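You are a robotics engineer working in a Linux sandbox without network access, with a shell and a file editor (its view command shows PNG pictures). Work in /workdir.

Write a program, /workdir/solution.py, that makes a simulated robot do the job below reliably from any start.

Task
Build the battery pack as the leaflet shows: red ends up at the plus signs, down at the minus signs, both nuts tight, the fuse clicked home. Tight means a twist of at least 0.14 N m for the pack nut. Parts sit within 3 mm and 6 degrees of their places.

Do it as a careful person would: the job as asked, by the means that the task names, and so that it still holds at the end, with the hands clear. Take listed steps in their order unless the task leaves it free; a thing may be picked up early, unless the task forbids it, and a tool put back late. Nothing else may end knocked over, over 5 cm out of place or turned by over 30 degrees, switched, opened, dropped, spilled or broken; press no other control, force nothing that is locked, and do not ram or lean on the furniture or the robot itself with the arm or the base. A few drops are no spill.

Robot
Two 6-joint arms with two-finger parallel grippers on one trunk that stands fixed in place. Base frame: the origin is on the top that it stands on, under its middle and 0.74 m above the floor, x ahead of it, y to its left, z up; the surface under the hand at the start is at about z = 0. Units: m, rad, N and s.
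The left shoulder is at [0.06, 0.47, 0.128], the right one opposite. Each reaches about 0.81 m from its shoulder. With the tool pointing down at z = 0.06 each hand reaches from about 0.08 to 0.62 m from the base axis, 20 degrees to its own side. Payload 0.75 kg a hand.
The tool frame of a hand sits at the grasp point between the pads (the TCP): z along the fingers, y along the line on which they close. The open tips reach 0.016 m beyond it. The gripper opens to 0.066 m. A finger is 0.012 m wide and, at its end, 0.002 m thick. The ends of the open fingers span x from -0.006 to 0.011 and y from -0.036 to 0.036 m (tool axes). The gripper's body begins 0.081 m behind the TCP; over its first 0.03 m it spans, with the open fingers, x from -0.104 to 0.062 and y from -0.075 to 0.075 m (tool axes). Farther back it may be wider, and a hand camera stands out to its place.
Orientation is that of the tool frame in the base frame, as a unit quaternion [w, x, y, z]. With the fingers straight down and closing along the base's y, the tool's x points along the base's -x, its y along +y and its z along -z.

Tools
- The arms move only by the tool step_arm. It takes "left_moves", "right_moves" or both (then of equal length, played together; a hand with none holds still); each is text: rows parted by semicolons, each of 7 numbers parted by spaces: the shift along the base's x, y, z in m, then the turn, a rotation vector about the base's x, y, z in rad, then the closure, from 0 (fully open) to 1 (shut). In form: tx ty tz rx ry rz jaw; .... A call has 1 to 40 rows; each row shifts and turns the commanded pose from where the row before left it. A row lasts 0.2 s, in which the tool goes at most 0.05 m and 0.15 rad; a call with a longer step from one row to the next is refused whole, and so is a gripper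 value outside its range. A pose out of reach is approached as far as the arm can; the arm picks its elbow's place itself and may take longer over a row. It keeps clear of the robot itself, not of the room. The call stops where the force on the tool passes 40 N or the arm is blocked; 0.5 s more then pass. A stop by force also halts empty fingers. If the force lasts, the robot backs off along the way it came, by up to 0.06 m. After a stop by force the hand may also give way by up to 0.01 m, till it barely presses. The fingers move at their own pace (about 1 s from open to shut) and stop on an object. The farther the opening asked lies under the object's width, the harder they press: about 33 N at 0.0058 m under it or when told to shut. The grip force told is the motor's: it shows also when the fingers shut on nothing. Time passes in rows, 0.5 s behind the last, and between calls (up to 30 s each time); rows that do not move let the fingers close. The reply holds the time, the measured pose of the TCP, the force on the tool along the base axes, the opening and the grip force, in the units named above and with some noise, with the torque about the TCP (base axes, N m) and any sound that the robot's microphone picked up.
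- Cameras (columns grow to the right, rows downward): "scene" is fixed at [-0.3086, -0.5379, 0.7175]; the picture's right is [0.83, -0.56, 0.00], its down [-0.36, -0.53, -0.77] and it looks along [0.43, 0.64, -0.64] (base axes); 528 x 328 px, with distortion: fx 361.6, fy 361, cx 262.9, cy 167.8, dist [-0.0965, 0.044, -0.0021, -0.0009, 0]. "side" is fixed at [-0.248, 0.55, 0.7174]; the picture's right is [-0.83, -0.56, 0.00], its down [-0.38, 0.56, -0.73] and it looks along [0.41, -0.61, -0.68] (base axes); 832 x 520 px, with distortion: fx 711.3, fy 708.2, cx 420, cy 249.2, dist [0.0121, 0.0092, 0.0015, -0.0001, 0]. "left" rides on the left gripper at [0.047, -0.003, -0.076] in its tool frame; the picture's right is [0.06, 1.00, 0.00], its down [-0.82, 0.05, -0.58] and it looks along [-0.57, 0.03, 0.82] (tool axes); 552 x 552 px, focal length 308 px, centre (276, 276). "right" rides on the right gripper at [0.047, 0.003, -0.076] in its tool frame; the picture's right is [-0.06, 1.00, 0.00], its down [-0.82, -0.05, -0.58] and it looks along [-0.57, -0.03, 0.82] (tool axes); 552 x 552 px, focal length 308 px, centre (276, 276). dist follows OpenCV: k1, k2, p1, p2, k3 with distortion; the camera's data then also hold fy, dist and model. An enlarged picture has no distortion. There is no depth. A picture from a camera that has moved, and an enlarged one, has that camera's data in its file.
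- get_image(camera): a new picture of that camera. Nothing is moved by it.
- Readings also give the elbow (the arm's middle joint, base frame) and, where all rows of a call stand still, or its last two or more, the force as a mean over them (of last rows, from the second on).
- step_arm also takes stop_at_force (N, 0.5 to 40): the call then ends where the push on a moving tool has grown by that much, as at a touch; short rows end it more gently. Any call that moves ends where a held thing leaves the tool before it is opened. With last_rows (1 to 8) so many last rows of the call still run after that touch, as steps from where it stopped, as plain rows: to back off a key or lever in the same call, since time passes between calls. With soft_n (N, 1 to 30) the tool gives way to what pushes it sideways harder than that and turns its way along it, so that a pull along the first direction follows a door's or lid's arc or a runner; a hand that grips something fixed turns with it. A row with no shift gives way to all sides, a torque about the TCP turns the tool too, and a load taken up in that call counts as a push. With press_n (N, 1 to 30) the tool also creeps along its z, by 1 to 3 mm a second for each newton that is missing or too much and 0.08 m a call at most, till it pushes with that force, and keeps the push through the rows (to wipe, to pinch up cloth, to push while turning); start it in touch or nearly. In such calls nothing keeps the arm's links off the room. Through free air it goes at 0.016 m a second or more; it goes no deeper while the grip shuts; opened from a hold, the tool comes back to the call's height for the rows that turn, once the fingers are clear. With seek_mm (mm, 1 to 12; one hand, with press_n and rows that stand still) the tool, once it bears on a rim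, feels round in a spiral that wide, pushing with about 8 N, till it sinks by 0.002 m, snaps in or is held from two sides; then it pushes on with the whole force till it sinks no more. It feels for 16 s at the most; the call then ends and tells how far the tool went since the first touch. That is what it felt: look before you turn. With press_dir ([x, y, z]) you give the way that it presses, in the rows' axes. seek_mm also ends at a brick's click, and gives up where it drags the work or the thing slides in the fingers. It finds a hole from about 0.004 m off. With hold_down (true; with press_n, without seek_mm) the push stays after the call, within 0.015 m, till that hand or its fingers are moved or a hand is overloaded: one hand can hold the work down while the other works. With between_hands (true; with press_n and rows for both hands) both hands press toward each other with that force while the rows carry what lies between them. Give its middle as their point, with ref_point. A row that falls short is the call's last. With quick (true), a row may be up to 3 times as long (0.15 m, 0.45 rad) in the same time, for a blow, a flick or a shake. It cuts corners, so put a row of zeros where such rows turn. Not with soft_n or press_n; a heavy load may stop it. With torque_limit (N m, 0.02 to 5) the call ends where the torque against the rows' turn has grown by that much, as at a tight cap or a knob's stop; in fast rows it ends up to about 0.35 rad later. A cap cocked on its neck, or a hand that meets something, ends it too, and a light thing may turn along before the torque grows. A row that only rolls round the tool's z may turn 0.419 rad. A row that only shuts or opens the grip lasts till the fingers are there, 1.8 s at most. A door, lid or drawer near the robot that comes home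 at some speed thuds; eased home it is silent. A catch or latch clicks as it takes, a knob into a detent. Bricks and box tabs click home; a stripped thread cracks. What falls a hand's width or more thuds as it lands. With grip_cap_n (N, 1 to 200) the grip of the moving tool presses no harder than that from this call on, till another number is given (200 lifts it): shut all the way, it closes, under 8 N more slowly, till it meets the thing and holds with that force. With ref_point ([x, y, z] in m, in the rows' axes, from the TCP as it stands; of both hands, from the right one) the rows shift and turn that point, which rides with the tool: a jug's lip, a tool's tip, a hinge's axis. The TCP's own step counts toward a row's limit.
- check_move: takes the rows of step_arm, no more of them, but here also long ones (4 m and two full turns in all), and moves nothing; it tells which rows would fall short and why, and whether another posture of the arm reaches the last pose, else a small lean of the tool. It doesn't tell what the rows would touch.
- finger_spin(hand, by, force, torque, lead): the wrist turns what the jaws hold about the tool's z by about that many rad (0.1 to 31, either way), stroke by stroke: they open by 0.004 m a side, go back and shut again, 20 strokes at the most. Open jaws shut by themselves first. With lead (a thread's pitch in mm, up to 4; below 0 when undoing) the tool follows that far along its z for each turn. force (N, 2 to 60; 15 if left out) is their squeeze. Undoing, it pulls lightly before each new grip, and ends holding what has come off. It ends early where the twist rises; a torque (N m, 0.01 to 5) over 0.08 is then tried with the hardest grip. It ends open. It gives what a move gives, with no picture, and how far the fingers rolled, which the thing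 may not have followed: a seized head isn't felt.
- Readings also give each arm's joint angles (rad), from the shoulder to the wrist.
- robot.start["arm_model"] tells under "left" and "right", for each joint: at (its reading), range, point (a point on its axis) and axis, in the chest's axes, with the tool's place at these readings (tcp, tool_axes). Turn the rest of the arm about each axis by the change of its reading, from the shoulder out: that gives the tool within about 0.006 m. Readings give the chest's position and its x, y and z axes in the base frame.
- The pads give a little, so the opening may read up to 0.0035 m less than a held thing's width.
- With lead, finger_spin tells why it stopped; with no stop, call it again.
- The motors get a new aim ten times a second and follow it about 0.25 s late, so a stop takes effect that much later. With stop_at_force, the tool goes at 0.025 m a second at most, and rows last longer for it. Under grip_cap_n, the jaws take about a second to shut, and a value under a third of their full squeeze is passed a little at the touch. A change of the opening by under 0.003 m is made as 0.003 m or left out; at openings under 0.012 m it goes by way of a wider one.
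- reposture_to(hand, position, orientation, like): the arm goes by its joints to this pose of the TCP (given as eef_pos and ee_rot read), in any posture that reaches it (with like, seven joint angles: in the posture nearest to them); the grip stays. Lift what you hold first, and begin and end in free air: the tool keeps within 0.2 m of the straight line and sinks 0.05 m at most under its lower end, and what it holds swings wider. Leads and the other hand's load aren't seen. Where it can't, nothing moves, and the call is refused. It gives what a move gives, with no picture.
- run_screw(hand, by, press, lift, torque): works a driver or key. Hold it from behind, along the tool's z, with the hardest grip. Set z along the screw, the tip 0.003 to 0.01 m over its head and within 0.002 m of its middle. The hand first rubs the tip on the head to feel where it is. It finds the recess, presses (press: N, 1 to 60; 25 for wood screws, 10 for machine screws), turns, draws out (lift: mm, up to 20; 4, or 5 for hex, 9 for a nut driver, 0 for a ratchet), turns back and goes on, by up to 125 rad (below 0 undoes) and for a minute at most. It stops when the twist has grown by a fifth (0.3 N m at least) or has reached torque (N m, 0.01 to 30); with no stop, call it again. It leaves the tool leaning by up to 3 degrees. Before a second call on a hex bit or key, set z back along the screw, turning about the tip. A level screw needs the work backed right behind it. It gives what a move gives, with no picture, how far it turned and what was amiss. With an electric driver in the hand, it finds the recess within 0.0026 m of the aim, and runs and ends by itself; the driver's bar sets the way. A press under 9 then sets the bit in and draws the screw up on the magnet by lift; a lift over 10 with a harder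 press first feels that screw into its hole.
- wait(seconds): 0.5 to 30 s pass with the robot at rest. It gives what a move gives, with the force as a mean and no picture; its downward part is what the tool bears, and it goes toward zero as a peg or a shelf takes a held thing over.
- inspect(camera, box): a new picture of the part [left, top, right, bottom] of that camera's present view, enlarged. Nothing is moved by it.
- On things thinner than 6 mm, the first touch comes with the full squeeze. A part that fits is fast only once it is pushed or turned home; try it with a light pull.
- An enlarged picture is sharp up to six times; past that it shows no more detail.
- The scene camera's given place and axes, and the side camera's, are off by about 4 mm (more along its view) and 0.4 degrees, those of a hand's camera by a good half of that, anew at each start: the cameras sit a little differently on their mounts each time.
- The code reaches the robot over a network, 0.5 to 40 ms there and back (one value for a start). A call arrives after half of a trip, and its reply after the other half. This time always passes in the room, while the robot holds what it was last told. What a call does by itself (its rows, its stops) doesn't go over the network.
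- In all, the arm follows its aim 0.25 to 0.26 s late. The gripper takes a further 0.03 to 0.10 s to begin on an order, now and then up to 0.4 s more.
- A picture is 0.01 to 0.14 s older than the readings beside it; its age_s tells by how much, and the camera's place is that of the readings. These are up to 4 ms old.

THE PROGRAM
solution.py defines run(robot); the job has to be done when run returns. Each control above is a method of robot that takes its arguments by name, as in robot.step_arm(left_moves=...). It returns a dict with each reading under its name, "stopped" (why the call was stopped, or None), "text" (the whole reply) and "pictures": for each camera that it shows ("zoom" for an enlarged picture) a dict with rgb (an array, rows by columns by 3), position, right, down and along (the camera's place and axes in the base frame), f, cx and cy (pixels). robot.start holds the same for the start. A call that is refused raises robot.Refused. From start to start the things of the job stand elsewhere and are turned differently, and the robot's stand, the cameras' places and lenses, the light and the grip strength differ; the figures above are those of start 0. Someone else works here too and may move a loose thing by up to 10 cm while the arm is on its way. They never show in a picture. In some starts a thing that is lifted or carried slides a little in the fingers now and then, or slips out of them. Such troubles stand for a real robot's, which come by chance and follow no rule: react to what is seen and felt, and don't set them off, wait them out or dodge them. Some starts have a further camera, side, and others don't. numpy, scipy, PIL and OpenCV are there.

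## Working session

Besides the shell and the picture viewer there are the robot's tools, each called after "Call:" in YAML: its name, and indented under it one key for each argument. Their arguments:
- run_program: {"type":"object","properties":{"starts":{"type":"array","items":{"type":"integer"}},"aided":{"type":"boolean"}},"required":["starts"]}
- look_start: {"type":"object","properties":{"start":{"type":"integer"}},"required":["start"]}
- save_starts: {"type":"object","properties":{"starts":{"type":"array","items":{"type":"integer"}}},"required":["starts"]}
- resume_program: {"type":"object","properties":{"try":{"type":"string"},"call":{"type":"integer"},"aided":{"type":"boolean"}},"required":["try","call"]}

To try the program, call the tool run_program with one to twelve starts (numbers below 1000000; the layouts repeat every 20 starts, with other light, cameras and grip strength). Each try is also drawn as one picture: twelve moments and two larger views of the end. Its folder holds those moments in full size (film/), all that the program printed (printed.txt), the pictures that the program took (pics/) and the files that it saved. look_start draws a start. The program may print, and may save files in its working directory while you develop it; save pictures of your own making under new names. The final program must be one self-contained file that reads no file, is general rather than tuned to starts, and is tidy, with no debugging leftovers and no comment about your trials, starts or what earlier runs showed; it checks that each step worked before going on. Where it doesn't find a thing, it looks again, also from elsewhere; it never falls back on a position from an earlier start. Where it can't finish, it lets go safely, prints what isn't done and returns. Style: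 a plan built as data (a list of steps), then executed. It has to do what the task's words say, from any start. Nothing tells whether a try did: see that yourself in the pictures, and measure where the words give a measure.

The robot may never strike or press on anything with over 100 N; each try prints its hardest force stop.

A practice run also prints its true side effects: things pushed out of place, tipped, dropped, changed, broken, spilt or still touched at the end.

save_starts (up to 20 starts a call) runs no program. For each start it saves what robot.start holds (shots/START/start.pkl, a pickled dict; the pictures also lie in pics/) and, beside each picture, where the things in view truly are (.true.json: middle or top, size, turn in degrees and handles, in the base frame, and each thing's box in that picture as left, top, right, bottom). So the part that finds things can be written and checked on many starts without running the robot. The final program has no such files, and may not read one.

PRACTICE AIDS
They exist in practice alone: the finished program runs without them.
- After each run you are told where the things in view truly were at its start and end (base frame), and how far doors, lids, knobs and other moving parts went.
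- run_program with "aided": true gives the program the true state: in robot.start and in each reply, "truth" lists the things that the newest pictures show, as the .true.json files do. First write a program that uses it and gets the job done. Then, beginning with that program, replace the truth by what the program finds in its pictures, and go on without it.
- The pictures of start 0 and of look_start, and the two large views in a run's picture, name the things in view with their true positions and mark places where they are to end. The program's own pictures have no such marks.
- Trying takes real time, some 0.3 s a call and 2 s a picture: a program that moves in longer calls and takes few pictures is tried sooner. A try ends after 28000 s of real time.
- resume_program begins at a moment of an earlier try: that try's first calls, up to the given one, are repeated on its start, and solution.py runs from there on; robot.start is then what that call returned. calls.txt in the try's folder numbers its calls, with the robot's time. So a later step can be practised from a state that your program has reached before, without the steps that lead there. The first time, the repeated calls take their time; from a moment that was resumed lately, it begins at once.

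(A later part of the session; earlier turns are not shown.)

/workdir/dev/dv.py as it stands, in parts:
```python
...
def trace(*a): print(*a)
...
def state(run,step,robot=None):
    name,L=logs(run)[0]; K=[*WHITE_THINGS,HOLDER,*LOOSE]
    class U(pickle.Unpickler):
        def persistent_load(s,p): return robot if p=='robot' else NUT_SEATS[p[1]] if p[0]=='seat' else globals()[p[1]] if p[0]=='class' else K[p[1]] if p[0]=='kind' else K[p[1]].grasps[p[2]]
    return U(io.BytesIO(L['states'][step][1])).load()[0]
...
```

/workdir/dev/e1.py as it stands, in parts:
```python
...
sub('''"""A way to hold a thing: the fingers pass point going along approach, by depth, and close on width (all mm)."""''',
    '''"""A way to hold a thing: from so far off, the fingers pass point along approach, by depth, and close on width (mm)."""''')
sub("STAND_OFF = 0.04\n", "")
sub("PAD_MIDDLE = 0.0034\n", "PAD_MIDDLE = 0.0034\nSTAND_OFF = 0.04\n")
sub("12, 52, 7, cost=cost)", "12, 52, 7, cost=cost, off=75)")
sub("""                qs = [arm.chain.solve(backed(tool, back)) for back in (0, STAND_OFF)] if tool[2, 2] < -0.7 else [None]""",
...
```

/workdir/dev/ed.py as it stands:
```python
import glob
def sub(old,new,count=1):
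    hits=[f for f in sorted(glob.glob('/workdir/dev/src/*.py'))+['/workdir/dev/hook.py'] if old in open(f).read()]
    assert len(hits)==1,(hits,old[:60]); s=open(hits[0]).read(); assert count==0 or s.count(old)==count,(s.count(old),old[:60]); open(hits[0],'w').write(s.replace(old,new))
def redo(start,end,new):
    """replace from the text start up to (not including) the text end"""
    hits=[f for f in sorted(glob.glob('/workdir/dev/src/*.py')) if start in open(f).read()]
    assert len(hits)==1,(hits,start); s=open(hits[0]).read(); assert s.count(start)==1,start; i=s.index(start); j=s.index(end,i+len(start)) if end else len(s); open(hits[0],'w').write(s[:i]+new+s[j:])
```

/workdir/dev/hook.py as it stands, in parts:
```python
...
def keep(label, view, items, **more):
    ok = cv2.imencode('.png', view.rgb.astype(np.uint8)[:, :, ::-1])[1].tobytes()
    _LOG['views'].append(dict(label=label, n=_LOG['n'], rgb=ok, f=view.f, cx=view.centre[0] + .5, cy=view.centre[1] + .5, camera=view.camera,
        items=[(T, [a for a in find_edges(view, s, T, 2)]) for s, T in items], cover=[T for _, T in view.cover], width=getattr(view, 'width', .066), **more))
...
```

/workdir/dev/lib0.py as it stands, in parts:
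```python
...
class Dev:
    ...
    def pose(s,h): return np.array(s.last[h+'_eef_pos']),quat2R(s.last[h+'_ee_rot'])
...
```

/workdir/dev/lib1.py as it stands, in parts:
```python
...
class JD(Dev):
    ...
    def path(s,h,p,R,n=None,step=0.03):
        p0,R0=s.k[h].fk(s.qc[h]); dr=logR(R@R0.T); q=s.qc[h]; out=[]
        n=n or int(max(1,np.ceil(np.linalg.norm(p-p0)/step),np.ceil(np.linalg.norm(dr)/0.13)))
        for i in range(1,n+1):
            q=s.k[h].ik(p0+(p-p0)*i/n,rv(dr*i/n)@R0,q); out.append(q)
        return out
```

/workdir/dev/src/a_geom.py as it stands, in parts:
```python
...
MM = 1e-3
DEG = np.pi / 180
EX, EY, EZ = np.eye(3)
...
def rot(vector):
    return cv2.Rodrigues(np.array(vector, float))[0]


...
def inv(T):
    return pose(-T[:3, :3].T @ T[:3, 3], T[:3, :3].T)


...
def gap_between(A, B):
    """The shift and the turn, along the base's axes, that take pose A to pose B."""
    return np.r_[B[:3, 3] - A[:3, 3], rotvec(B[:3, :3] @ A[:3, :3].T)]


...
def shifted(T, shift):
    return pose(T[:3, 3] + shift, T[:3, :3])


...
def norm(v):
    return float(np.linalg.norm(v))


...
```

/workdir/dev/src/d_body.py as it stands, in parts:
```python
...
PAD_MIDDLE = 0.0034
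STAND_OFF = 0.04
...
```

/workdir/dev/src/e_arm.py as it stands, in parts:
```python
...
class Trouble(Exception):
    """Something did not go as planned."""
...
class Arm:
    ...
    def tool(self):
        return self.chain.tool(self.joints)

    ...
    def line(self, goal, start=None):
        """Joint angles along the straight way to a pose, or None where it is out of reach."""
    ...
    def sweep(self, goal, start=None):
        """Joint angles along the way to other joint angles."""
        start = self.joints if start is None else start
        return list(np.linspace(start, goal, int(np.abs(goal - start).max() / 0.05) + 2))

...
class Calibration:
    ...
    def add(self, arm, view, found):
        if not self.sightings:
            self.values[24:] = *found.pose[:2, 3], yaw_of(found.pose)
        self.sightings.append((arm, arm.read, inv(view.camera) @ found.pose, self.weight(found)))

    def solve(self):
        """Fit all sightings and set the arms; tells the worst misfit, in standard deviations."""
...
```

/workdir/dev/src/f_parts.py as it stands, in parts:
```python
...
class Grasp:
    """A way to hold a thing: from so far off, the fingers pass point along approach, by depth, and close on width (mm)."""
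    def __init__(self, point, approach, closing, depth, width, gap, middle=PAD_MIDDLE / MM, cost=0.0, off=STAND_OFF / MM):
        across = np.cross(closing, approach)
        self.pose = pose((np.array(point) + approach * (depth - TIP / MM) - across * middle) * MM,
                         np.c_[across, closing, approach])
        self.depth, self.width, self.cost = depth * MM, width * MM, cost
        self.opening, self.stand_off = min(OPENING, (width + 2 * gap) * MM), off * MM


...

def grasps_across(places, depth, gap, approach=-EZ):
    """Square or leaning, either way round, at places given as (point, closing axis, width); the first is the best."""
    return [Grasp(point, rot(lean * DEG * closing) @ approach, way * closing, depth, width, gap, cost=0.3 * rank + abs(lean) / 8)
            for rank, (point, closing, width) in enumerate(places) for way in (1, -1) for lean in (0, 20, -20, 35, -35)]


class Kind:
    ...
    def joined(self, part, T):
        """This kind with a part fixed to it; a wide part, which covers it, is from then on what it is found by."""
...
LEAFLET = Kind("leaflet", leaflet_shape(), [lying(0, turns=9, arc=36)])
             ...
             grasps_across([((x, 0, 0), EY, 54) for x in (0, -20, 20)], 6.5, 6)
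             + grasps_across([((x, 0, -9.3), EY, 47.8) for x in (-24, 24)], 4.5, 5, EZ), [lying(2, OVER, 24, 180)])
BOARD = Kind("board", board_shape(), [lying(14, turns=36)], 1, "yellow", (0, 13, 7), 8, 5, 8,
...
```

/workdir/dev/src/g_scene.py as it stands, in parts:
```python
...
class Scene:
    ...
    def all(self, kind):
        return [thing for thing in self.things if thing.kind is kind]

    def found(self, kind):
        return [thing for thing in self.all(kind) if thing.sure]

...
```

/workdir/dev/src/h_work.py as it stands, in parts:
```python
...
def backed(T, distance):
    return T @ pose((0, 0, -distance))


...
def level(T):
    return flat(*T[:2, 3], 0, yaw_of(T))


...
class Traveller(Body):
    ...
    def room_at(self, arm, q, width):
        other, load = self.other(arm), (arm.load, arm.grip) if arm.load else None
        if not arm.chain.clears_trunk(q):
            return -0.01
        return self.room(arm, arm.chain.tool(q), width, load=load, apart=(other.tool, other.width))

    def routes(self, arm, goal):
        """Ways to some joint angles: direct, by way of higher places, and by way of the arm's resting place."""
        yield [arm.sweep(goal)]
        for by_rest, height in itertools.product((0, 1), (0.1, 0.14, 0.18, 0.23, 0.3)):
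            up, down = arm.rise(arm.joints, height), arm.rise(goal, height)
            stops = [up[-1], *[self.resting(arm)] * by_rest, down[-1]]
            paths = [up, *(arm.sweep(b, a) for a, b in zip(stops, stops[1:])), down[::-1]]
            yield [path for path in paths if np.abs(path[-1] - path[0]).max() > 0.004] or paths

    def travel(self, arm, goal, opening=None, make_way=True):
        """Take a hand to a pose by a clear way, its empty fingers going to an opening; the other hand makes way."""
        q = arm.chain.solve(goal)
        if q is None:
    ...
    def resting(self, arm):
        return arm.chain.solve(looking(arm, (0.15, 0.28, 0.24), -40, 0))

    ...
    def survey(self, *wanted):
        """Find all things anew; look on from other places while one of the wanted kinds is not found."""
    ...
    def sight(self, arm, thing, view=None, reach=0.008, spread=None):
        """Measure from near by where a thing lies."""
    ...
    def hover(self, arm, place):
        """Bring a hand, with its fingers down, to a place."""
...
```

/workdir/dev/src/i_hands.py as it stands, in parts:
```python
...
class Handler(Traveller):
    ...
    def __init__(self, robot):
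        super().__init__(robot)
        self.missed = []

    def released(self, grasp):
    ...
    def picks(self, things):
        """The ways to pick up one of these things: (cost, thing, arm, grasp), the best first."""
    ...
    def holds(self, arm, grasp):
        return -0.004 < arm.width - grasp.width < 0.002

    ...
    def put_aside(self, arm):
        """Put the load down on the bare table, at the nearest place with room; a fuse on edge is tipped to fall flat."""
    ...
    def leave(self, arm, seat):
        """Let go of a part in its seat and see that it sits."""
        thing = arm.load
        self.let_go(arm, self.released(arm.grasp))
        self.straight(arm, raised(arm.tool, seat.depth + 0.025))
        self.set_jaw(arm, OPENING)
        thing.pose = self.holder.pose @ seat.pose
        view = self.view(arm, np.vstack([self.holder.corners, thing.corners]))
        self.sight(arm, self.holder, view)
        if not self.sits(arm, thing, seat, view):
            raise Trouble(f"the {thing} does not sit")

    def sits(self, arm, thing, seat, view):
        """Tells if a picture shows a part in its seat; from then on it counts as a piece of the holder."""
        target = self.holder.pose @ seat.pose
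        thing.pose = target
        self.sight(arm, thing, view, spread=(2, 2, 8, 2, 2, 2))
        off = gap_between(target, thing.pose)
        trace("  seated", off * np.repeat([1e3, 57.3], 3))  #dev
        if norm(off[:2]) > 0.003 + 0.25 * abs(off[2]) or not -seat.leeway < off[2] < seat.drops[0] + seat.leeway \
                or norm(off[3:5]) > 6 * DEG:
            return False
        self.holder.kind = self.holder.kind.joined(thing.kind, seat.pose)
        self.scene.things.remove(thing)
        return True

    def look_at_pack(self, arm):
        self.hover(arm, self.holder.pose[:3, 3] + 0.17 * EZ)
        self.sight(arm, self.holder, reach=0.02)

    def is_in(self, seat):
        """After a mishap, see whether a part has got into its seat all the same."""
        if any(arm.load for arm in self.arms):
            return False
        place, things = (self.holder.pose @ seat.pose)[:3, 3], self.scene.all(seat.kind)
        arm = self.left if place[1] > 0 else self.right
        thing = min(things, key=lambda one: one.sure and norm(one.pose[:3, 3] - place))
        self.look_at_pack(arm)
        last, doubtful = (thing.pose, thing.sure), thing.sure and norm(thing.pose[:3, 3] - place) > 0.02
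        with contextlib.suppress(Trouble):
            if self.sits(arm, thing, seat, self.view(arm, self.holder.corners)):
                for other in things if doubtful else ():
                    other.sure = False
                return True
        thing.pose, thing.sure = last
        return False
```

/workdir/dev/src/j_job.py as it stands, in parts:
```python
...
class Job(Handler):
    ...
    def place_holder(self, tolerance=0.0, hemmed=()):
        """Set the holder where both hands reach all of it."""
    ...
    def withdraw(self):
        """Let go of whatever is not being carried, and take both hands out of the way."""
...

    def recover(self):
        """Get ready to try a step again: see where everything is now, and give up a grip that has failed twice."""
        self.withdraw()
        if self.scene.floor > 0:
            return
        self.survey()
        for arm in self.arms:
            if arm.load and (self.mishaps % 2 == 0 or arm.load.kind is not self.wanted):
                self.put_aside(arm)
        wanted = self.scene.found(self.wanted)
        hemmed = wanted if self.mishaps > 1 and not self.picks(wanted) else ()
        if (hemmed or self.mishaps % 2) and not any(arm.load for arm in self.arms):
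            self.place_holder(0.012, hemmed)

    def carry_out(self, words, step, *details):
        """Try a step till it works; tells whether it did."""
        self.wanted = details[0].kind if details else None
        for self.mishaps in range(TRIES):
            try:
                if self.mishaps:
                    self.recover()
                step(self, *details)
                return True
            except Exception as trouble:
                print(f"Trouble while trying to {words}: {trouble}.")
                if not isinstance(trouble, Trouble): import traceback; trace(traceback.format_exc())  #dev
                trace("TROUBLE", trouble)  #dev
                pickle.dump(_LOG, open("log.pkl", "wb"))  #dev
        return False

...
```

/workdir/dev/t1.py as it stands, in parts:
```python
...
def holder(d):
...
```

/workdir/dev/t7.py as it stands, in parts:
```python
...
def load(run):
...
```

```bash
cd /workdir/runs; for s in 1 14; do echo "== $s"; grep -v "steer\| try\|>>" 035_start$s/trace.txt | grep -B9 -m2 "fingers missed the plate" | cut -c1-200; done; grep "closed on plate" 035_start1/trace.txt 035_start14/trace.txt | cut -c1-140
```

```text
== 1
[310   668] FORCED SLIP plate [201.58  48.01 119.49] in holder [  0.54 -18.57 119.38]
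[313   672] TROUBLE the plate slipped out of the fingers
[325   691]   surveyed [(True, array([222.69, 100.47,   1.32]), array([-0.01, -0.11, -0.99]))] [(' plate', [229, 97, 5], -22.0, 180)]
[328   718]   sight holder 0.785 284 moved [2.9  0.3  0.08 0.2  0.13 0.  ] [199.67  29.82   0.74]
[329   718]   sight plate 0.056 18 moved [-8.32 25.12 -4.34  0.03  1.32 -1.89] [191.52  54.7   74.69]
[331   722]   examine plate 0.711 [225.79 101.04   1.57] [-0.03 -0.05 -1.  ] [(' plate', [229, 97, 5], -22.0, 180)]
[331   722] pick plate left [225.79 101.04   1.57] yaw 159.19
[333   729]   sight plate 0.575 176 moved [ 0.49  0.43 -0.91  2.61 -2.38 -0.22] [226.28 101.47   0.66]
[337   735]   closed on plate left 0.053 [ 0.04 -0.43  0.99 -0.32 -0.03 -0.16]
[339   738] TROUBLE the fingers missed the plate
[351   754]   surveyed [(True, array([222.87, 101.21,   1.41]), array([-0.01, -0.11, -0.99]))] [(' plate', [229, 98, 5], -22.0, 180)]
[354   782]   sight holder 0.79 290 moved [ 2.94 -0.24  0.04  0.07 -0.06  0.1 ] [199.72  29.38   0.7 ]
[355   782]   sight plate 0.058 21 moved [-5.44  4.92  1.06 -0.27 -0.44 -7.87] [194.23  34.25  80.06]
[357   786]   examine plate 0.723 [224.65 101.21   1.62] [ 0.02 -0.   -1.  ] [(' plate', [229, 98, 5], -22.0, 180)]
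[357   786] pick plate left [224.65 101.21   1.62] yaw -22.444
[359   800]   sight plate 0.658 187 moved [ 2.3   0.38 -1.54  1.72 -0.2   0.39] [226.95 101.59   0.08]
[363   807]   closed on plate left 0.053 [-0.    0.86 -1.12  0.34  0.16  0.49]
[365   810] TROUBLE the fingers missed the plate
== 14
[286   604] FORCED SLIP plate [204.28  35.05 119.92] in holder [ -4.85  -6.63 119.77]
[289   608] TROUBLE the plate slipped out of the fingers
[301   627]   surveyed [(True, array([205.33, 149.33,   3.3 ]), array([ 0.06,  0.04, -1.  ]))] [(' plate', [206, 149, 11], 10.0, 171)]
[304   652]   sight holder 0.78 259 moved [ 1.25  0.46  0.19  0.   -0.13  0.21] [198.82  28.44   0.56]
[305   652]   sight plate 0.068 24 moved [-5.77 -9.    0.08 -0.34  0.52  0.21] [192.77  19.5   78.93]
[307   656]   examine plate 0.702 [205.4  150.28   6.77] [ 0.    0.09 -1.  ] [(' plate', [206, 149, 11], 10.0, 171)]
[307   656] pick plate left [205.4  150.28   6.77] yaw -170.083
[309   663]   sight plate 0.605 185 moved [-0.11  0.42 -0.    1.59 -0.5   0.01] [205.29 150.7    6.77]
[313   670]   closed on plate left 0.05 [-0.23 -0.25  0.33  0.18  0.   -0.13]
[315   672] TROUBLE the fingers missed the plate
[327   689]   surveyed [(True, array([205.79, 148.56,   2.92]), array([ 0.06,  0.04, -1.  ]))] [(' plate', [207, 147, 11], 10.0, 171)]
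[330   713]   sight holder 0.761 251 moved [ 1.19 -0.35 -0.08 -0.04 -0.07  0.3 ] [198.58  28.28   0.37]
[331   713]   sight plate 0.092 24 moved [-6.38  2.5  -5.55 -0.14 -0.32  0.22] [192.    30.84  73.12]
[333   717]   examine plate 0.702 [205.88 148.84   6.72] [ 0.    0.09 -1.  ] [(' plate', [207, 147, 11], 10.0, 171)]
[333   717] pick plate left [205.88 148.84   6.72] yaw -169.916
[335   724]   sight plate 0.684 173 moved [ 0.2   0.77 -0.92  2.57 -1.33 -0.32] [206.09 149.62   5.8 ]
[339   729]   closed on plate left 0.05 [ 0.84 -0.6   0.31  0.2   0.03  0.18]
[341   732] TROUBLE the fingers missed the plate
035_start1/trace.txt:[269   569]   closed on plate right 0.053 [ 0.22 -0.29 -0.46  0.03 -0.25 -0.05]
035_start1/trace.txt:[300   651]   closed on plate right 0.053 [-0.5   0.26 -0.13 -0.09 -0.28  0.17]
035_start1/trace.txt:[337   735]   closed on plate left 0.053 [ 0.04 -0.43  0.99 -0.32 -0.03 -0.16]
035_start1/trace.txt:[363   807]   closed on plate left 0.053 [-0.    0.86 -1.12  0.34  0.16  0.49]
035_start1/trace.txt:[389   884]   closed on plate left 0.053 [-0.2   0.81 -0.51  0.03 -0.4   0.37]
035_start1/trace.txt:[416   957]   closed on plate left 0.053 [-0.26  0.13 -0.94 -0.2  -0.37  0.06]
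035_start1/trace.txt:[442  1023]   closed on plate left 0.053 [-0.88 -0.5   1.3  -0.2   0.4  -0.42]
035_start1/trace.txt:[468  1104]   closed on plate left 0.053 [-0.23 -0.18  0.67 -0.18  0.35 -0.47]
035_start1/trace.txt:[495  1180]   closed on plate left 0.053 [-0.42  0.79 -0.66  0.42 -0.38  0.27]
035_start14/trace.txt:[246   511]   closed on plate right 0.053 [ 0.36  0.53  1.03  0.29 -0.11  0.27]
035_start14/trace.txt:[276   590]   closed on plate right 0.053 [-0.33 -0.12 -0.24 -0.07  0.11 -0.11]
035_start14/trace.txt:[313   670]   closed on plate left 0.05 [-0.23 -0.25  0.33  0.18  0.   -0.13]
035_start14/trace.txt:[339   729]   closed on plate left 0.05 [ 0.84 -0.6   0.31  0.2   0.03  0.18]
035_start14/trace.txt:[365   790]   closed on plate left 0.053 [ 0.33 -0.18 -0.12 -0.32  0.01  0.12]
035_start14/trace.txt:[391   858]   closed on plate left 0.05 [-0.08  0.22  0.34 -0.32 -0.11 -0.01]
035_start14/trace.txt:[417   922]   closed on plate left 0.047 [-0.16  0.63 -0.81  0.31  0.32 -0.07]
035_start14/trace.txt:[427   947]   closed on plate right 0.053 [-0.91  0.21 -0.35  0.03  0.1  -0.46]
```

```bash
cd /workdir/runs; echo "== 0"; grep -v "steer\| try\|>>" 035_start0/trace.txt | grep -A48 -m1 "FORCED" | cut -c1-200 | grep -v "in hand\|guide\|views differ"; grep ">>" 035_start0/trace.txt | tail -2 | cut -c1-400
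```

```text
== 0
[246   535] FORCED SLIP plate [200.22 -70.68 100.76] in holder [ 59.02  64.16 100.68]
[249   540] TROUBLE the plate slipped out of the fingers
[261   556]   surveyed [(True, array([198.24, -73.15,  13.23]), array([ 0.01, -0.  ,  1.  ]))] [(' plate', [199, -73, 9], -97.0, 0)]
[261   556] TROUBLE there is no room for the holder
[273   604]   surveyed [(True, array([198.1 , -73.01,  13.45]), array([0.02, 0.  , 1.  ]))] [(' plate', [199, -73, 9], -97.0, 0)]
[276   639]   sight holder 0.742 247 moved [-0.18  0.93  0.13 -0.05  0.06 -0.17] [150.11   0.79   0.28]
[277   639]   sight plate 0.125 39 moved [ 14.42 -28.02   3.09   0.5   -0.32   5.94] [164.62 -27.17  81.67]
[279   643]   examine plate 0.894 [197.57 -73.67  13.01] [ 0. -0.  1.] [(' plate', [199, -73, 9], -97.0, 0)]
[279   643] pick plate right [197.57 -73.67  13.01] yaw -96.805
[281   652]   sight plate 0.992 361 moved [-0.69 -0.45  0.23 -0.21 -0.15  0.05] [196.88 -74.11  13.24]
[285   659]   closed on plate right 0.053 [-0.11  0.01  0.12  0.17  0.   -0.03]
[289   666]   sight holder 0.866 123 moved [-0.27 -0.63 -0.42  0.   -0.04  0.04] [149.83   0.16  -0.15]
[293   668]   sight holder 0.88 110 moved [ 0.11 -0.51  0.27 -0.02 -0.05  0.03] [149.95  -0.35   0.12]
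[295   671] FORCED SLIP plate [140.36   1.76 117.19] in holder [  0.11  -9.73 117.07]
[298   675] TROUBLE the plate slipped out of the fingers
[310   692]   surveyed [(True, array([77.86, 20.86, -0.98]), array([ 0.05, -0.05, -1.  ]))] [(' plate', [141, 2, 113], -103.0, 0)]
[310   692] holder to [200. -10.] -132.264 from [150.63   0.78] -102.264
[310   692] pick holder left [150.63   0.78   0.14] yaw 77.736
[313   729]   sight holder 0.789 176 moved [-0.22 -0.29 -0.63 -0.03  0.02 -0.14] [150.42   0.49  -0.49]
[318   737]   closed on holder left 0.052 [ 0.74  1.57 -0.33  0.23 -0.32  0.08]
[324   747]   sight holder 0.79 181 moved [ 1.49 -1.21 -0.39  0.01  0.05  0.2 ] [201.49 -11.21  -0.39]
[327   755]   sight holder 0.806 295 moved [-0.35  0.76  0.45 -0.1   0.01  0.06] [201.14 -10.45   0.06]
[328   755]   sight plate 0.074 20 moved [ 1.91 -6.88 -5.99  0.59 -1.28  0.39] [203.13 -17.2   72.37]
[331   764]   examine plate 0.697 [77.21 21.68  0.56] [ 0.01 -0.01 -1.  ] [(' plate', [141, 2, 113], -103.0, 0)]
[331   764] TROUBLE no plate can be picked up
[343   786]   surveyed [(True, array([77.34, 20.56, -0.47]), array([ 0.05, -0.05, -1.  ]))] [(' plate', [141, 2, 113], -103.0, 0)]
[346   818]   sight holder 0.844 304 moved [ 0.25  2.39 -0.11  0.01  0.06 -0.06] [201.34 -10.32   0.13]
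[347   818]   sight plate 0.066 17 moved [ -7.22  -4.34 -10.78   1.09  -0.45   0.98] [194.21 -14.6   67.65]
[350   826]   examine plate 0.694 [77.85 21.76 -1.12] [ 0.07  0.   -1.  ] [(' plate', [141, 2, 113], -103.0, 0)]
[350   826] TROUBLE no plate can be picked up
[362   847]   surveyed [(True, array([77.77, 20.68, -0.49]), array([ 0.06, -0.04, -1.  ]))] [(' plate', [141, 2, 113], -103.0, 0)]
[365   871]   sight holder 0.753 253 moved [-0.54  0.27  0.12  0.03  0.25 -0.04] [201.41 -10.36   0.1 ]
[366   871]   sight plate 0.059 21 moved [-5.96  4.96 -0.33  0.37  0.89  3.23] [195.72  -5.46  78.06]
[369   880]   examine plate 0.723 [77.86 21.48 -1.46] [ 0.07  0.01 -1.  ] [(' plate', [141, 2, 113], -103.0, 0)]
[369   880] TROUBLE no plate can be picked up
[381   900]   surveyed [(True, array([77.76, 21.11, -0.54]), array([ 0.06, -0.05, -1.  ]))] [(' plate', [141, 2, 113], -103.0, 0)]
[384   929]   sight holder 0.808 299 moved [-0.31  1.39 -0.09 -0.08  0.09 -0.06] [201.05 -10.57   0.13]
[385   929]   sight plate 0.063 20 moved [ 1.65 -7.12 -4.24  0.23 -0.21  0.13] [202.8  -17.55  74.19]
[388   938]   examine plate 0.833 [77.16 20.89  0.24] [ 0.06  0.   -1.  ] [(' plate', [141, 2, 113], -103.0, 0)]
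[388   938] TROUBLE no plate can be picked up
[400   960]   surveyed [(True, array([77.55, 20.84, -0.56]), array([ 0.07, -0.05, -1.  ]))] [(' plate', [141, 2, 113], -103.0, 0)]
[403   992]   sight holder 0.825 311 moved [-1.35 -0.18  0.25 -0.09  0.05  0.18] [200.8  -10.66   0.24]
[404   992]   sight plate 0.077 25 moved [-6.53 -9.09 -2.01  0.32 -0.75  1.83] [194.35 -19.66  76.53]
[407  1000]   examine plate 0.723 [77.66 21.51 -0.89] [ 0.08 -0.01 -1.  ] [(' plate', [141, 2, 113], -103.0, 0)]
[449  1135]    >> step_arm None ["left hand out of reach, approached as far as the arm can: row 3 (row 3: the arm would meet the robot's body; short by 0.003 m and 0.0 rad)"]
```

```bash
cd /workdir/runs; echo "== 13"; grep -v "steer\| try\|>>" 035_start13/trace.txt | grep -B7 -A3 "no way is clear" | cut -c1-190 | grep -v "guide\|views differ"; echo ...; grep -v "steer\| try\|>>" 035_start13/trace.txt | grep -A16 "FORCED SLIP board" | cut -c1-190; echo "== 7"; grep -v "steer\| try\|>>" 035_start7/trace.txt | grep -B7 -A2 "no way is clear\|board is not" | cut -c1-190
```

```text
== 13
[314   666]   seated [-0.51 -0.39  0.39 -0.77 -0.34  0.  ]
[314   666] ==== step 8 put in a cell
[316   672]   examine cell 0.709 [-10.18 329.3    9.8 ] [-0.57 -0.82  0.  ] [('holder', [248, 19, 47], -22.0, 0), ('k cell', [243, 8, 42], -105.0, 180), ('k cell', [-13, 330, 9], 146.0, 90),
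[316   672] pick cell left [-10.18 329.3    9.8 ] yaw 55.335
[318   680]   sight cell 0.788 104 moved [-0.15 -0.52  0.12 -0.27  0.19  0.11] [-10.33 328.78   9.92]
[322   685]   closed on cell left 0.017 [-0.46  0.08  0.08 -0.13 -0.01 -0.04]
[323   687] hand over [238.48   0.04 169.32] [ 0.21 -0.45 -0.87] [70.2  10.21 93.33 -3.45 46.7   6.91] [ 48.1   13.27 103.79  69.95  57.99 -14.98]
[324   692] TROUBLE no way is clear for the right hand
[335   710]   surveyed [(True, array([ 54.13, 180.87, 289.09]), array([ 1., -0.,  0.]))] [('holder', [248, 19, 47], -22.0, 0), ('k cell', [243, 8, 42], -105.0, 180), ('k cell', [50, 181, 289
[335   710] hand over [238.48   0.04 169.32] [ 0.21 -0.45 -0.87] [70.2  10.21 93.33 -3.45 46.7   6.91] [ 48.1   13.27 103.79  69.95  57.99 -14.98]
[337   726] TROUBLE no way is clear for the right hand
[348   744]   surveyed [(True, array([ 54.06, 180.23, 290.73]), array([ 1.,  0., -0.]))] [('holder', [248, 19, 47], -22.0, 0), ('k cell', [243, 8, 42], -105.0, 180), ('k cell', [50, 180, 289
[348   744] aside cell [ 60.   180.     9.15]
[354   764]   examine cell 0.634 [ 60.65 180.47   8.51] [ 1. -0. -0.] [('holder', [248, 19, 47], -22.0, 0), ('k cell', [243, 8, 42], -105.0, 180), ('k cell', [58, 181, 9], -90.0, 90), ('k ce
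...
[591  1367] FORCED SLIP board [238.57 -12.88 122.24] in holder [ 57.25 -44.92 122.46]
[594  1371] TROUBLE the board slipped out of the fingers
[606  1389]   surveyed [(True, array([240.82,  -3.18,  10.59]), array([-0.28,  0.22,  0.93]))] [(' board', [232, -19, 55], -46.0, 51)]
[609  1424]   sight holder 0.8 344 moved [0.36 1.39 1.22 0.   0.19 0.39] [187.76  39.31   0.9 ]
[610  1424]   sight board 0.089 26 moved [-0.09 -1.73  3.93 -0.94 -3.18 -1.69] [188.04  37.49  86.83]
[613  1432]   examine board None [240.82  -3.18  10.59] [-0.28  0.22  0.93] [(' board', [232, -19, 55], -46.0, 51)]
[613  1432] TROUBLE the board is not where it was
[625  1457]   surveyed [(False, array([240.82,  -3.18,  10.59]), array([-0.28,  0.22,  0.93]))] [(' board', [232, -19, 55], -46.0, 51)]
[628  1493]   sight holder 0.696 327 moved [0.34 0.55 1.06 0.04 0.07 0.34] [187.74  38.61   0.71]
[629  1493]   sight board 0.073 21 moved [-2.6  -1.64  4.88 -0.17 -0.41 -0.71] [185.32  36.83  87.6 ]
[637  1506]   surveyed [(False, array([240.82,  -3.18,  10.59]), array([-0.28,  0.22,  0.93]))] [(' board', [232, -19, 55], -46.0, 51)]
[639  1540]   surveyed [(False, array([240.82,  -3.18,  10.59]), array([-0.28,  0.22,  0.93]))] [(' board', [232, -19, 55], -46.0, 51)]
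[641  1551]   surveyed [(False, array([240.82,  -3.18,  10.59]), array([-0.28,  0.22,  0.93]))] [(' board', [232, -19, 55], -46.0, 51)]
[643  1559]   surveyed [(True, array([288.61, -48.81,   4.59]), array([-0.03,  0.76,  0.65]))] [(' board', [232, -19, 55], -46.0, 51)]
[645  1580]   examine board None [288.61 -48.81   4.59] [-0.03  0.76  0.65] [(' board', [232, -19, 55], -46.0, 51)]
[645  1580] TROUBLE the board is not where it was
[659  1604]   surveyed [(False, array([288.61, -48.81,   4.59]), array([-0.03,  0.76,  0.65]))] [(' board', [232, -19, 55], -46.0, 51)]
== 7
[232   486]   held at [ 0.26  0.05 -0.04 -0.02 -0.23 -0.08]
[236   490]   sight holder 0.799 203 moved [-0.12  0.64  0.32  0.    0.05  0.08] [250.51  20.18   0.25]
[236   490]   sight cell 0.67 69 moved [ 0.19 -0.36 -0.82 -0.   -0.11 -0.  ] [233.12  40.08  41.45]
[236   490]   seated [ 0.19 -0.36 -0.82 -0.   -0.11 -0.  ]
[236   490] ==== step 9 put on the contact plate
[236   490] pick board right [ 348.9  -228.24   10.17] yaw 167.945
[239   498]   sight board 0.113 21 moved [ 5.54 14.64 -0.73 -4.52 -0.43 -3.24] [ 354.44 -213.6     9.44]
[239   498] TROUBLE the board is not where it was
[251   516]   surveyed [(True, array([ 359.45, -139.48,   14.59]), array([0.01, 0.  , 1.  ]))] [(' plate', [350, -140, 9], -90.0, 0)]
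[253   535]   sight holder 0.842 303 moved [ 1.73 -0.6  -0.1   0.13 -0.06 -0.06] [250.16  19.55   0.17]
--
[388   843]   surveyed [(True, array([253.68,  85.93,   7.29]), array([0.01, 0.  , 1.  ]))] [(' board', [249, 84, 6], 151.0, 0)]
[390   876]   sight holder 0.922 413 moved [ 1.84 -0.38 -0.36  0.1   0.04 -0.21] [250.53  19.9   -0.09]
[391   876]   sight board 0.114 28 moved [ 3.88 -3.06 -2.61  1.75 -1.06  0.9 ] [254.44  16.9   79.29]
[393   880]   examine board 0.803 [255.94  83.17   2.95] [0. 0. 1.] [(' board', [249, 84, 6], 151.0, 0)]
[393   880] pick board left [255.94  83.17   2.95] yaw 61.517
[395   890]   sight board 0.678 154 moved [-1.4   1.38 -0.25  0.32 -0.27  0.02] [254.54  84.55   2.7 ]
[401   901]   closed on board left 0.022 [-0.25  0.88 -1.67  0.1   0.15  0.07]
[403   907] TROUBLE no way is clear for the left hand
[414   926]   surveyed [(True, array([ 75.36, 179.56, 280.85]), array([0.  , 0.01, 1.  ]))] [(' board', [70, 181, 285], -90.0, 0)]
[417   946]   in hand board 0.8 120 off [-0.58  0.06 -0.13 -0.1   0.17  0.03] 0.022
```

View /workdir/runs/035_start13/film.png

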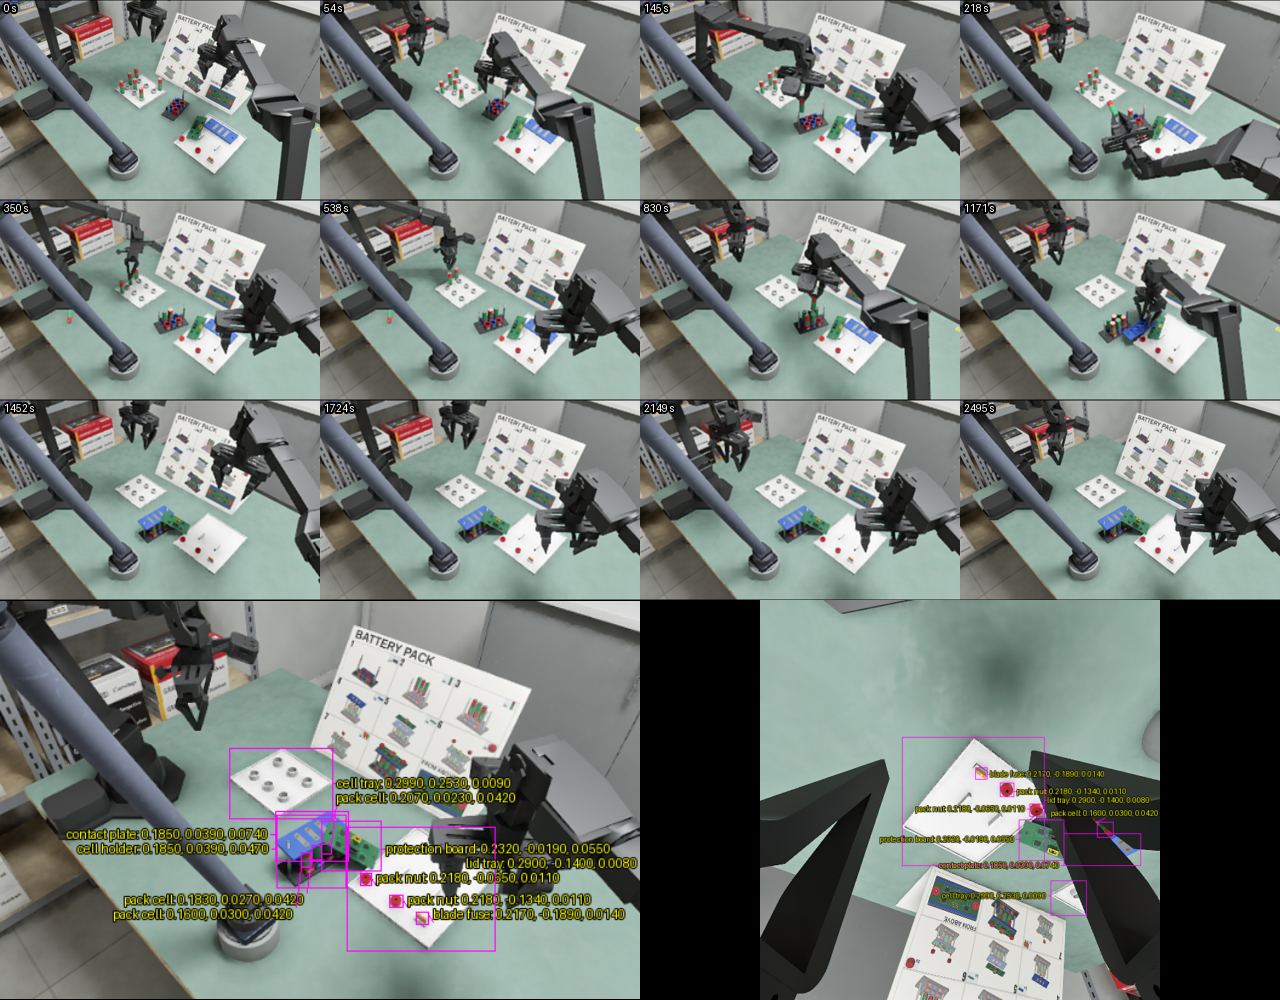

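```bash
cd /workdir/dev; cp -r src src_035; cat > e25.py <<'EOF'
from ed import *
# grasp play
sub('''    """A way to hold a thing: from so far off, the fingers pass point along approach, by depth, and close on width (mm)."""

    def __init__(self, point, approach, closing, depth, width, gap, middle=PAD_MIDDLE / MM, cost=0.0, off=STAND_OFF / MM):
''','''    """A way to hold a thing (mm).

    From so far off, the fingers pass point along approach, by depth, and close on width, or on up to more than that.
    """

    def __init__(self, point, approach, closing, depth, width, gap, middle=PAD_MIDDLE / MM, cost=0.0, off=STAND_OFF / MM, more=2):
''')
sub('''self.depth, self.width, self.cost = depth * MM, width * MM, cost''','''self.depth, self.width, self.widest, self.cost = depth * MM, width * MM, (width + more) * MM, cost''')
sub('''def grasps_across(places, depth, gap, approach=-EZ):''','''def grasps_across(places, depth, gap, approach=-EZ, **options):''')
sub('''    return [Grasp(point, rot(lean * DEG * closing) @ approach, way * closing, depth, width, gap, cost=0.3 * rank + abs(lean) / 8)
''','''    return [Grasp(point, rot(lean * DEG * closing) @ approach, way * closing, depth, width, gap,
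                  cost=0.3 * rank + abs(lean) / 8, **options)
''')
sub('''for x in (-24, 24)], 4.5, 5, EZ)''','''for x in (-24, 24)], 5, 7, EZ, more=8)''')
sub('''        return -0.004 < arm.width - grasp.width < 0.002''','''        return grasp.width - 0.004 < arm.width < grasp.widest''')
# seats
sub('''        self.missed = []
''','''        self.missed, self.filled = [], set()
''')
redo('''        thing.pose = self.holder.pose @ seat.pose
        view = self.view(arm, np.vstack([self.holder.corners, thing.corners]))''','''    def look_at_pack''','''        thing.pose = self.holder.pose @ seat.pose
        if not self.sits(arm, thing, seat, self.view(arm, np.vstack([self.holder.corners, thing.corners]))):
            raise Trouble(f"the {thing} does not sit")

    def sits(self, arm, thing, seat, view, reach=0.008):
        """Tells if a picture shows a part in its seat; from then on it counts as a piece of the holder.

        A wide part hides the holder, and gets down to its height only with the posts through its holes.
        """
        if not thing.kind.wide:
            self.sight(arm, self.holder, view, reach)
        target = thing.pose = self.holder.pose @ seat.pose
        self.sight(arm, thing, view, spread=(2, 2, 8, 2, 2, 2))
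        off = gap_between(target, thing.pose)
        trace("  seated", off * np.repeat([1e3, 57.3], 3))  #dev
        if norm(off[:2]) > (0.008 if thing.kind.wide else 0.003 + 0.25 * abs(off[2])) or norm(off[3:5]) > 6 * DEG \\
                or not -seat.leeway < off[2] < seat.drops[0] + seat.leeway or abs(off[5]) > 8 * DEG and not thing.kind.round:
            return False
        if thing.kind.wide:
            self.holder.pose = level(thing.pose @ inv(seat.pose))
        self.holder.kind = self.holder.kind.joined(thing.kind, seat.pose)
        self.scene.things.remove(thing)
        self.filled.add(seat)
        return True

''')
redo('''    def is_in(self, seat):''',None,'''    def is_in(self, seat):
        """After a mishap, see whether a part has got into its seat all the same."""
        if seat in self.filled or any(arm.load for arm in self.arms):
            return seat in self.filled
        place, things = (self.holder.pose @ seat.pose)[:3, 3], self.scene.all(seat.kind)
        arm = self.left if place[1] > 0 else self.right
        thing = min(things, key=lambda one: one.sure and norm(one.pose[:3, 3] - place))
        self.hover(arm, self.holder.pose[:3, 3] + 0.17 * EZ)
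        view = self.view(arm, self.holder.corners + 0.02 * np.sign(self.holder.corners - place))
        last, doubtful = (thing.pose, thing.sure), thing.sure and norm(thing.pose[:3, 3] - place) > 0.02
        with contextlib.suppress(Trouble):
            if self.sits(arm, thing, seat, view, 0.02):
                for other in things if doubtful else ():
                    other.sure = False
                return True
        thing.pose, thing.sure = last
        if not self.holder.sure:
            raise Trouble("the holder is not where it was")
        return False
''')
redo('''    def recover(self):''','''    def carry_out''','''    def recover(self, seat=None):
        """Get ready to try a step again: see where everything is now, and give up a grip that has failed twice.

        The pack is moved where it has strayed, or where a part beside it cannot be seen or picked up.
        """
        self.withdraw()
        if self.scene.floor > 0:
            return
        if seat and seat.kind.wide and self.holder.sure:
            self.is_in(seat)
        self.survey()
        for arm in self.arms:
            if arm.load and (self.mishaps % 2 == 0 or arm.load.kind is not self.wanted):
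                self.put_aside(arm)
        wanted = self.scene.found(self.wanted)
        hemmed = wanted if self.mishaps > 1 and not self.picks(wanted) else ()
        hemmed = hemmed or [thing for thing in self.scene.all(self.wanted) if thing.fallen and self.mishaps % 4 == 0]
        if (hemmed or self.mishaps % 2) and not any(arm.load for arm in self.arms):
            self.place_holder(0.012, hemmed)

''')
sub('''                    self.recover()
''','''                    self.recover(*details[:1])
''')
sub('''        """Ways to some joint angles: direct, by way of higher places, and by way of the arm's resting place."""
        yield [arm.sweep(goal)]
''','''        """Ways to some joint angles: direct, by way of higher places or the arm's resting place, and fingers first."""
        yield [arm.sweep(goal)]
''')
sub('''            yield [path for path in paths if np.abs(path[-1] - path[0]).max() > 0.004] or paths
''','''            yield [path for path in paths if np.abs(path[-1] - path[0]).max() > 0.004] or paths
        for distance in (0.04, 0.08, 0.12):
            if back := arm.line(backed(arm.chain.tool(goal), distance), goal):
                yield [arm.sweep(back[-1]), back[::-1]]
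''')
sub("""ok = cv2.imencode('.png', view.rgb.astype(np.uint8)[:, :, ::-1])[1].tobytes()""","""ok = cv2.imencode('.jpg', view.rgb.astype(np.uint8)[:, :, ::-1], [cv2.IMWRITE_JPEG_QUALITY, 93, cv2.IMWRITE_JPEG_SAMPLING_FACTOR, cv2.IMWRITE_JPEG_SAMPLING_FACTOR_444])[1].tobytes()""")
EOF
python e25.py; sed -n '/def view/,/^class/p' src/e_arm.py | head -30
cat > t90.py <<'EOF'
from dv import *
import dv
dv.trace=lambda *a: None
J=state('034_start0',9); L,R=J.arms; J.missed=[]; J.filled=set()
for t in J.scene.things: t.pose=None if t.kind is not LEAFLET else shifted(t.pose,(0.16,0,0))
L.read=np.array([70.2,10.21,93.33,-3.45,46.7,6.91])*DEG-L.offsets; L.width=0.017; R.read=J.resting(R)-R.offsets; R.width=0.028
q=np.array([48.1,13.27,103.79,69.95,57.99,-14.98])*DEG
goal=backed(R.chain.tool(q),STAND_OFF); q=R.chain.solve(goal)
print('end',J.room_at(R,q,0.028))
for r in J.routes(R,q): print(len(r),round(min(J.room_at(R,s,0.028) for p in r for s in p[1:])/MM,1))
print(cv2.imencode('.jpg',np.zeros((8,8,3),np.uint8),[cv2.IMWRITE_JPEG_QUALITY, 93, cv2.IMWRITE_JPEG_SAMPLING_FACTOR, cv2.IMWRITE_JPEG_SAMPLING_FACTOR_444])[0])
EOF
python t90.py
```

```text
    def view(self, arm, points=None):
        """A picture from a hand's camera, enlarged to hold the given points."""
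        box = None
        if points is not None:
            local = apply(inv(arm.camera), points)
            depth = np.maximum(local[:, 2:], 0.01)
            pixels = np.clip(arm.centre + arm.focus * local[:, :2] / depth, 0, arm.size)
            least = max(arm.size.min() / 4, 0.085 * arm.focus / depth.mean())
            side = int(min(max(1.15 * np.ptp(pixels, axis=0).max() + 20, least), arm.size.min()))
            corner = np.clip((pixels.min(0) + pixels.max(0) - side) / 2, 0, arm.size - side).astype(int)
            if side < 0.85 * arm.size.min():
                box = [int(x) for x in (*corner, *(corner + side))]
        if box:
            picture = self.robot.inspect(camera=arm.side, box=box)["pictures"]["zoom"]
        else:
            picture = self.robot.get_image(camera=arm.side)["pictures"][arm.side]
        arm.locate(told_camera(picture) @ inv(arm.told_mount))
        return View(picture, arm.camera, [(Hand.at(each.width).cover if each is arm else Hand.at(each.width).shape,
                                           each.tool) for each in self.arms])


class Calibration:
end 0.02224342708215988
1 14.9
1 14.9
1 14.9
1 14.9
2 7.2
3 -12.0
1 14.9
1 14.9
1 14.9
2 7.2
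4 -12.0
2 22.0
2 22.0
2 22.0
True
```

```bash
cd /workdir/dev; python build.py final && cp ../solution.py final_036.py; python build.py x_slip2.py last=11
```

```text
2291 lines
2440 lines
```

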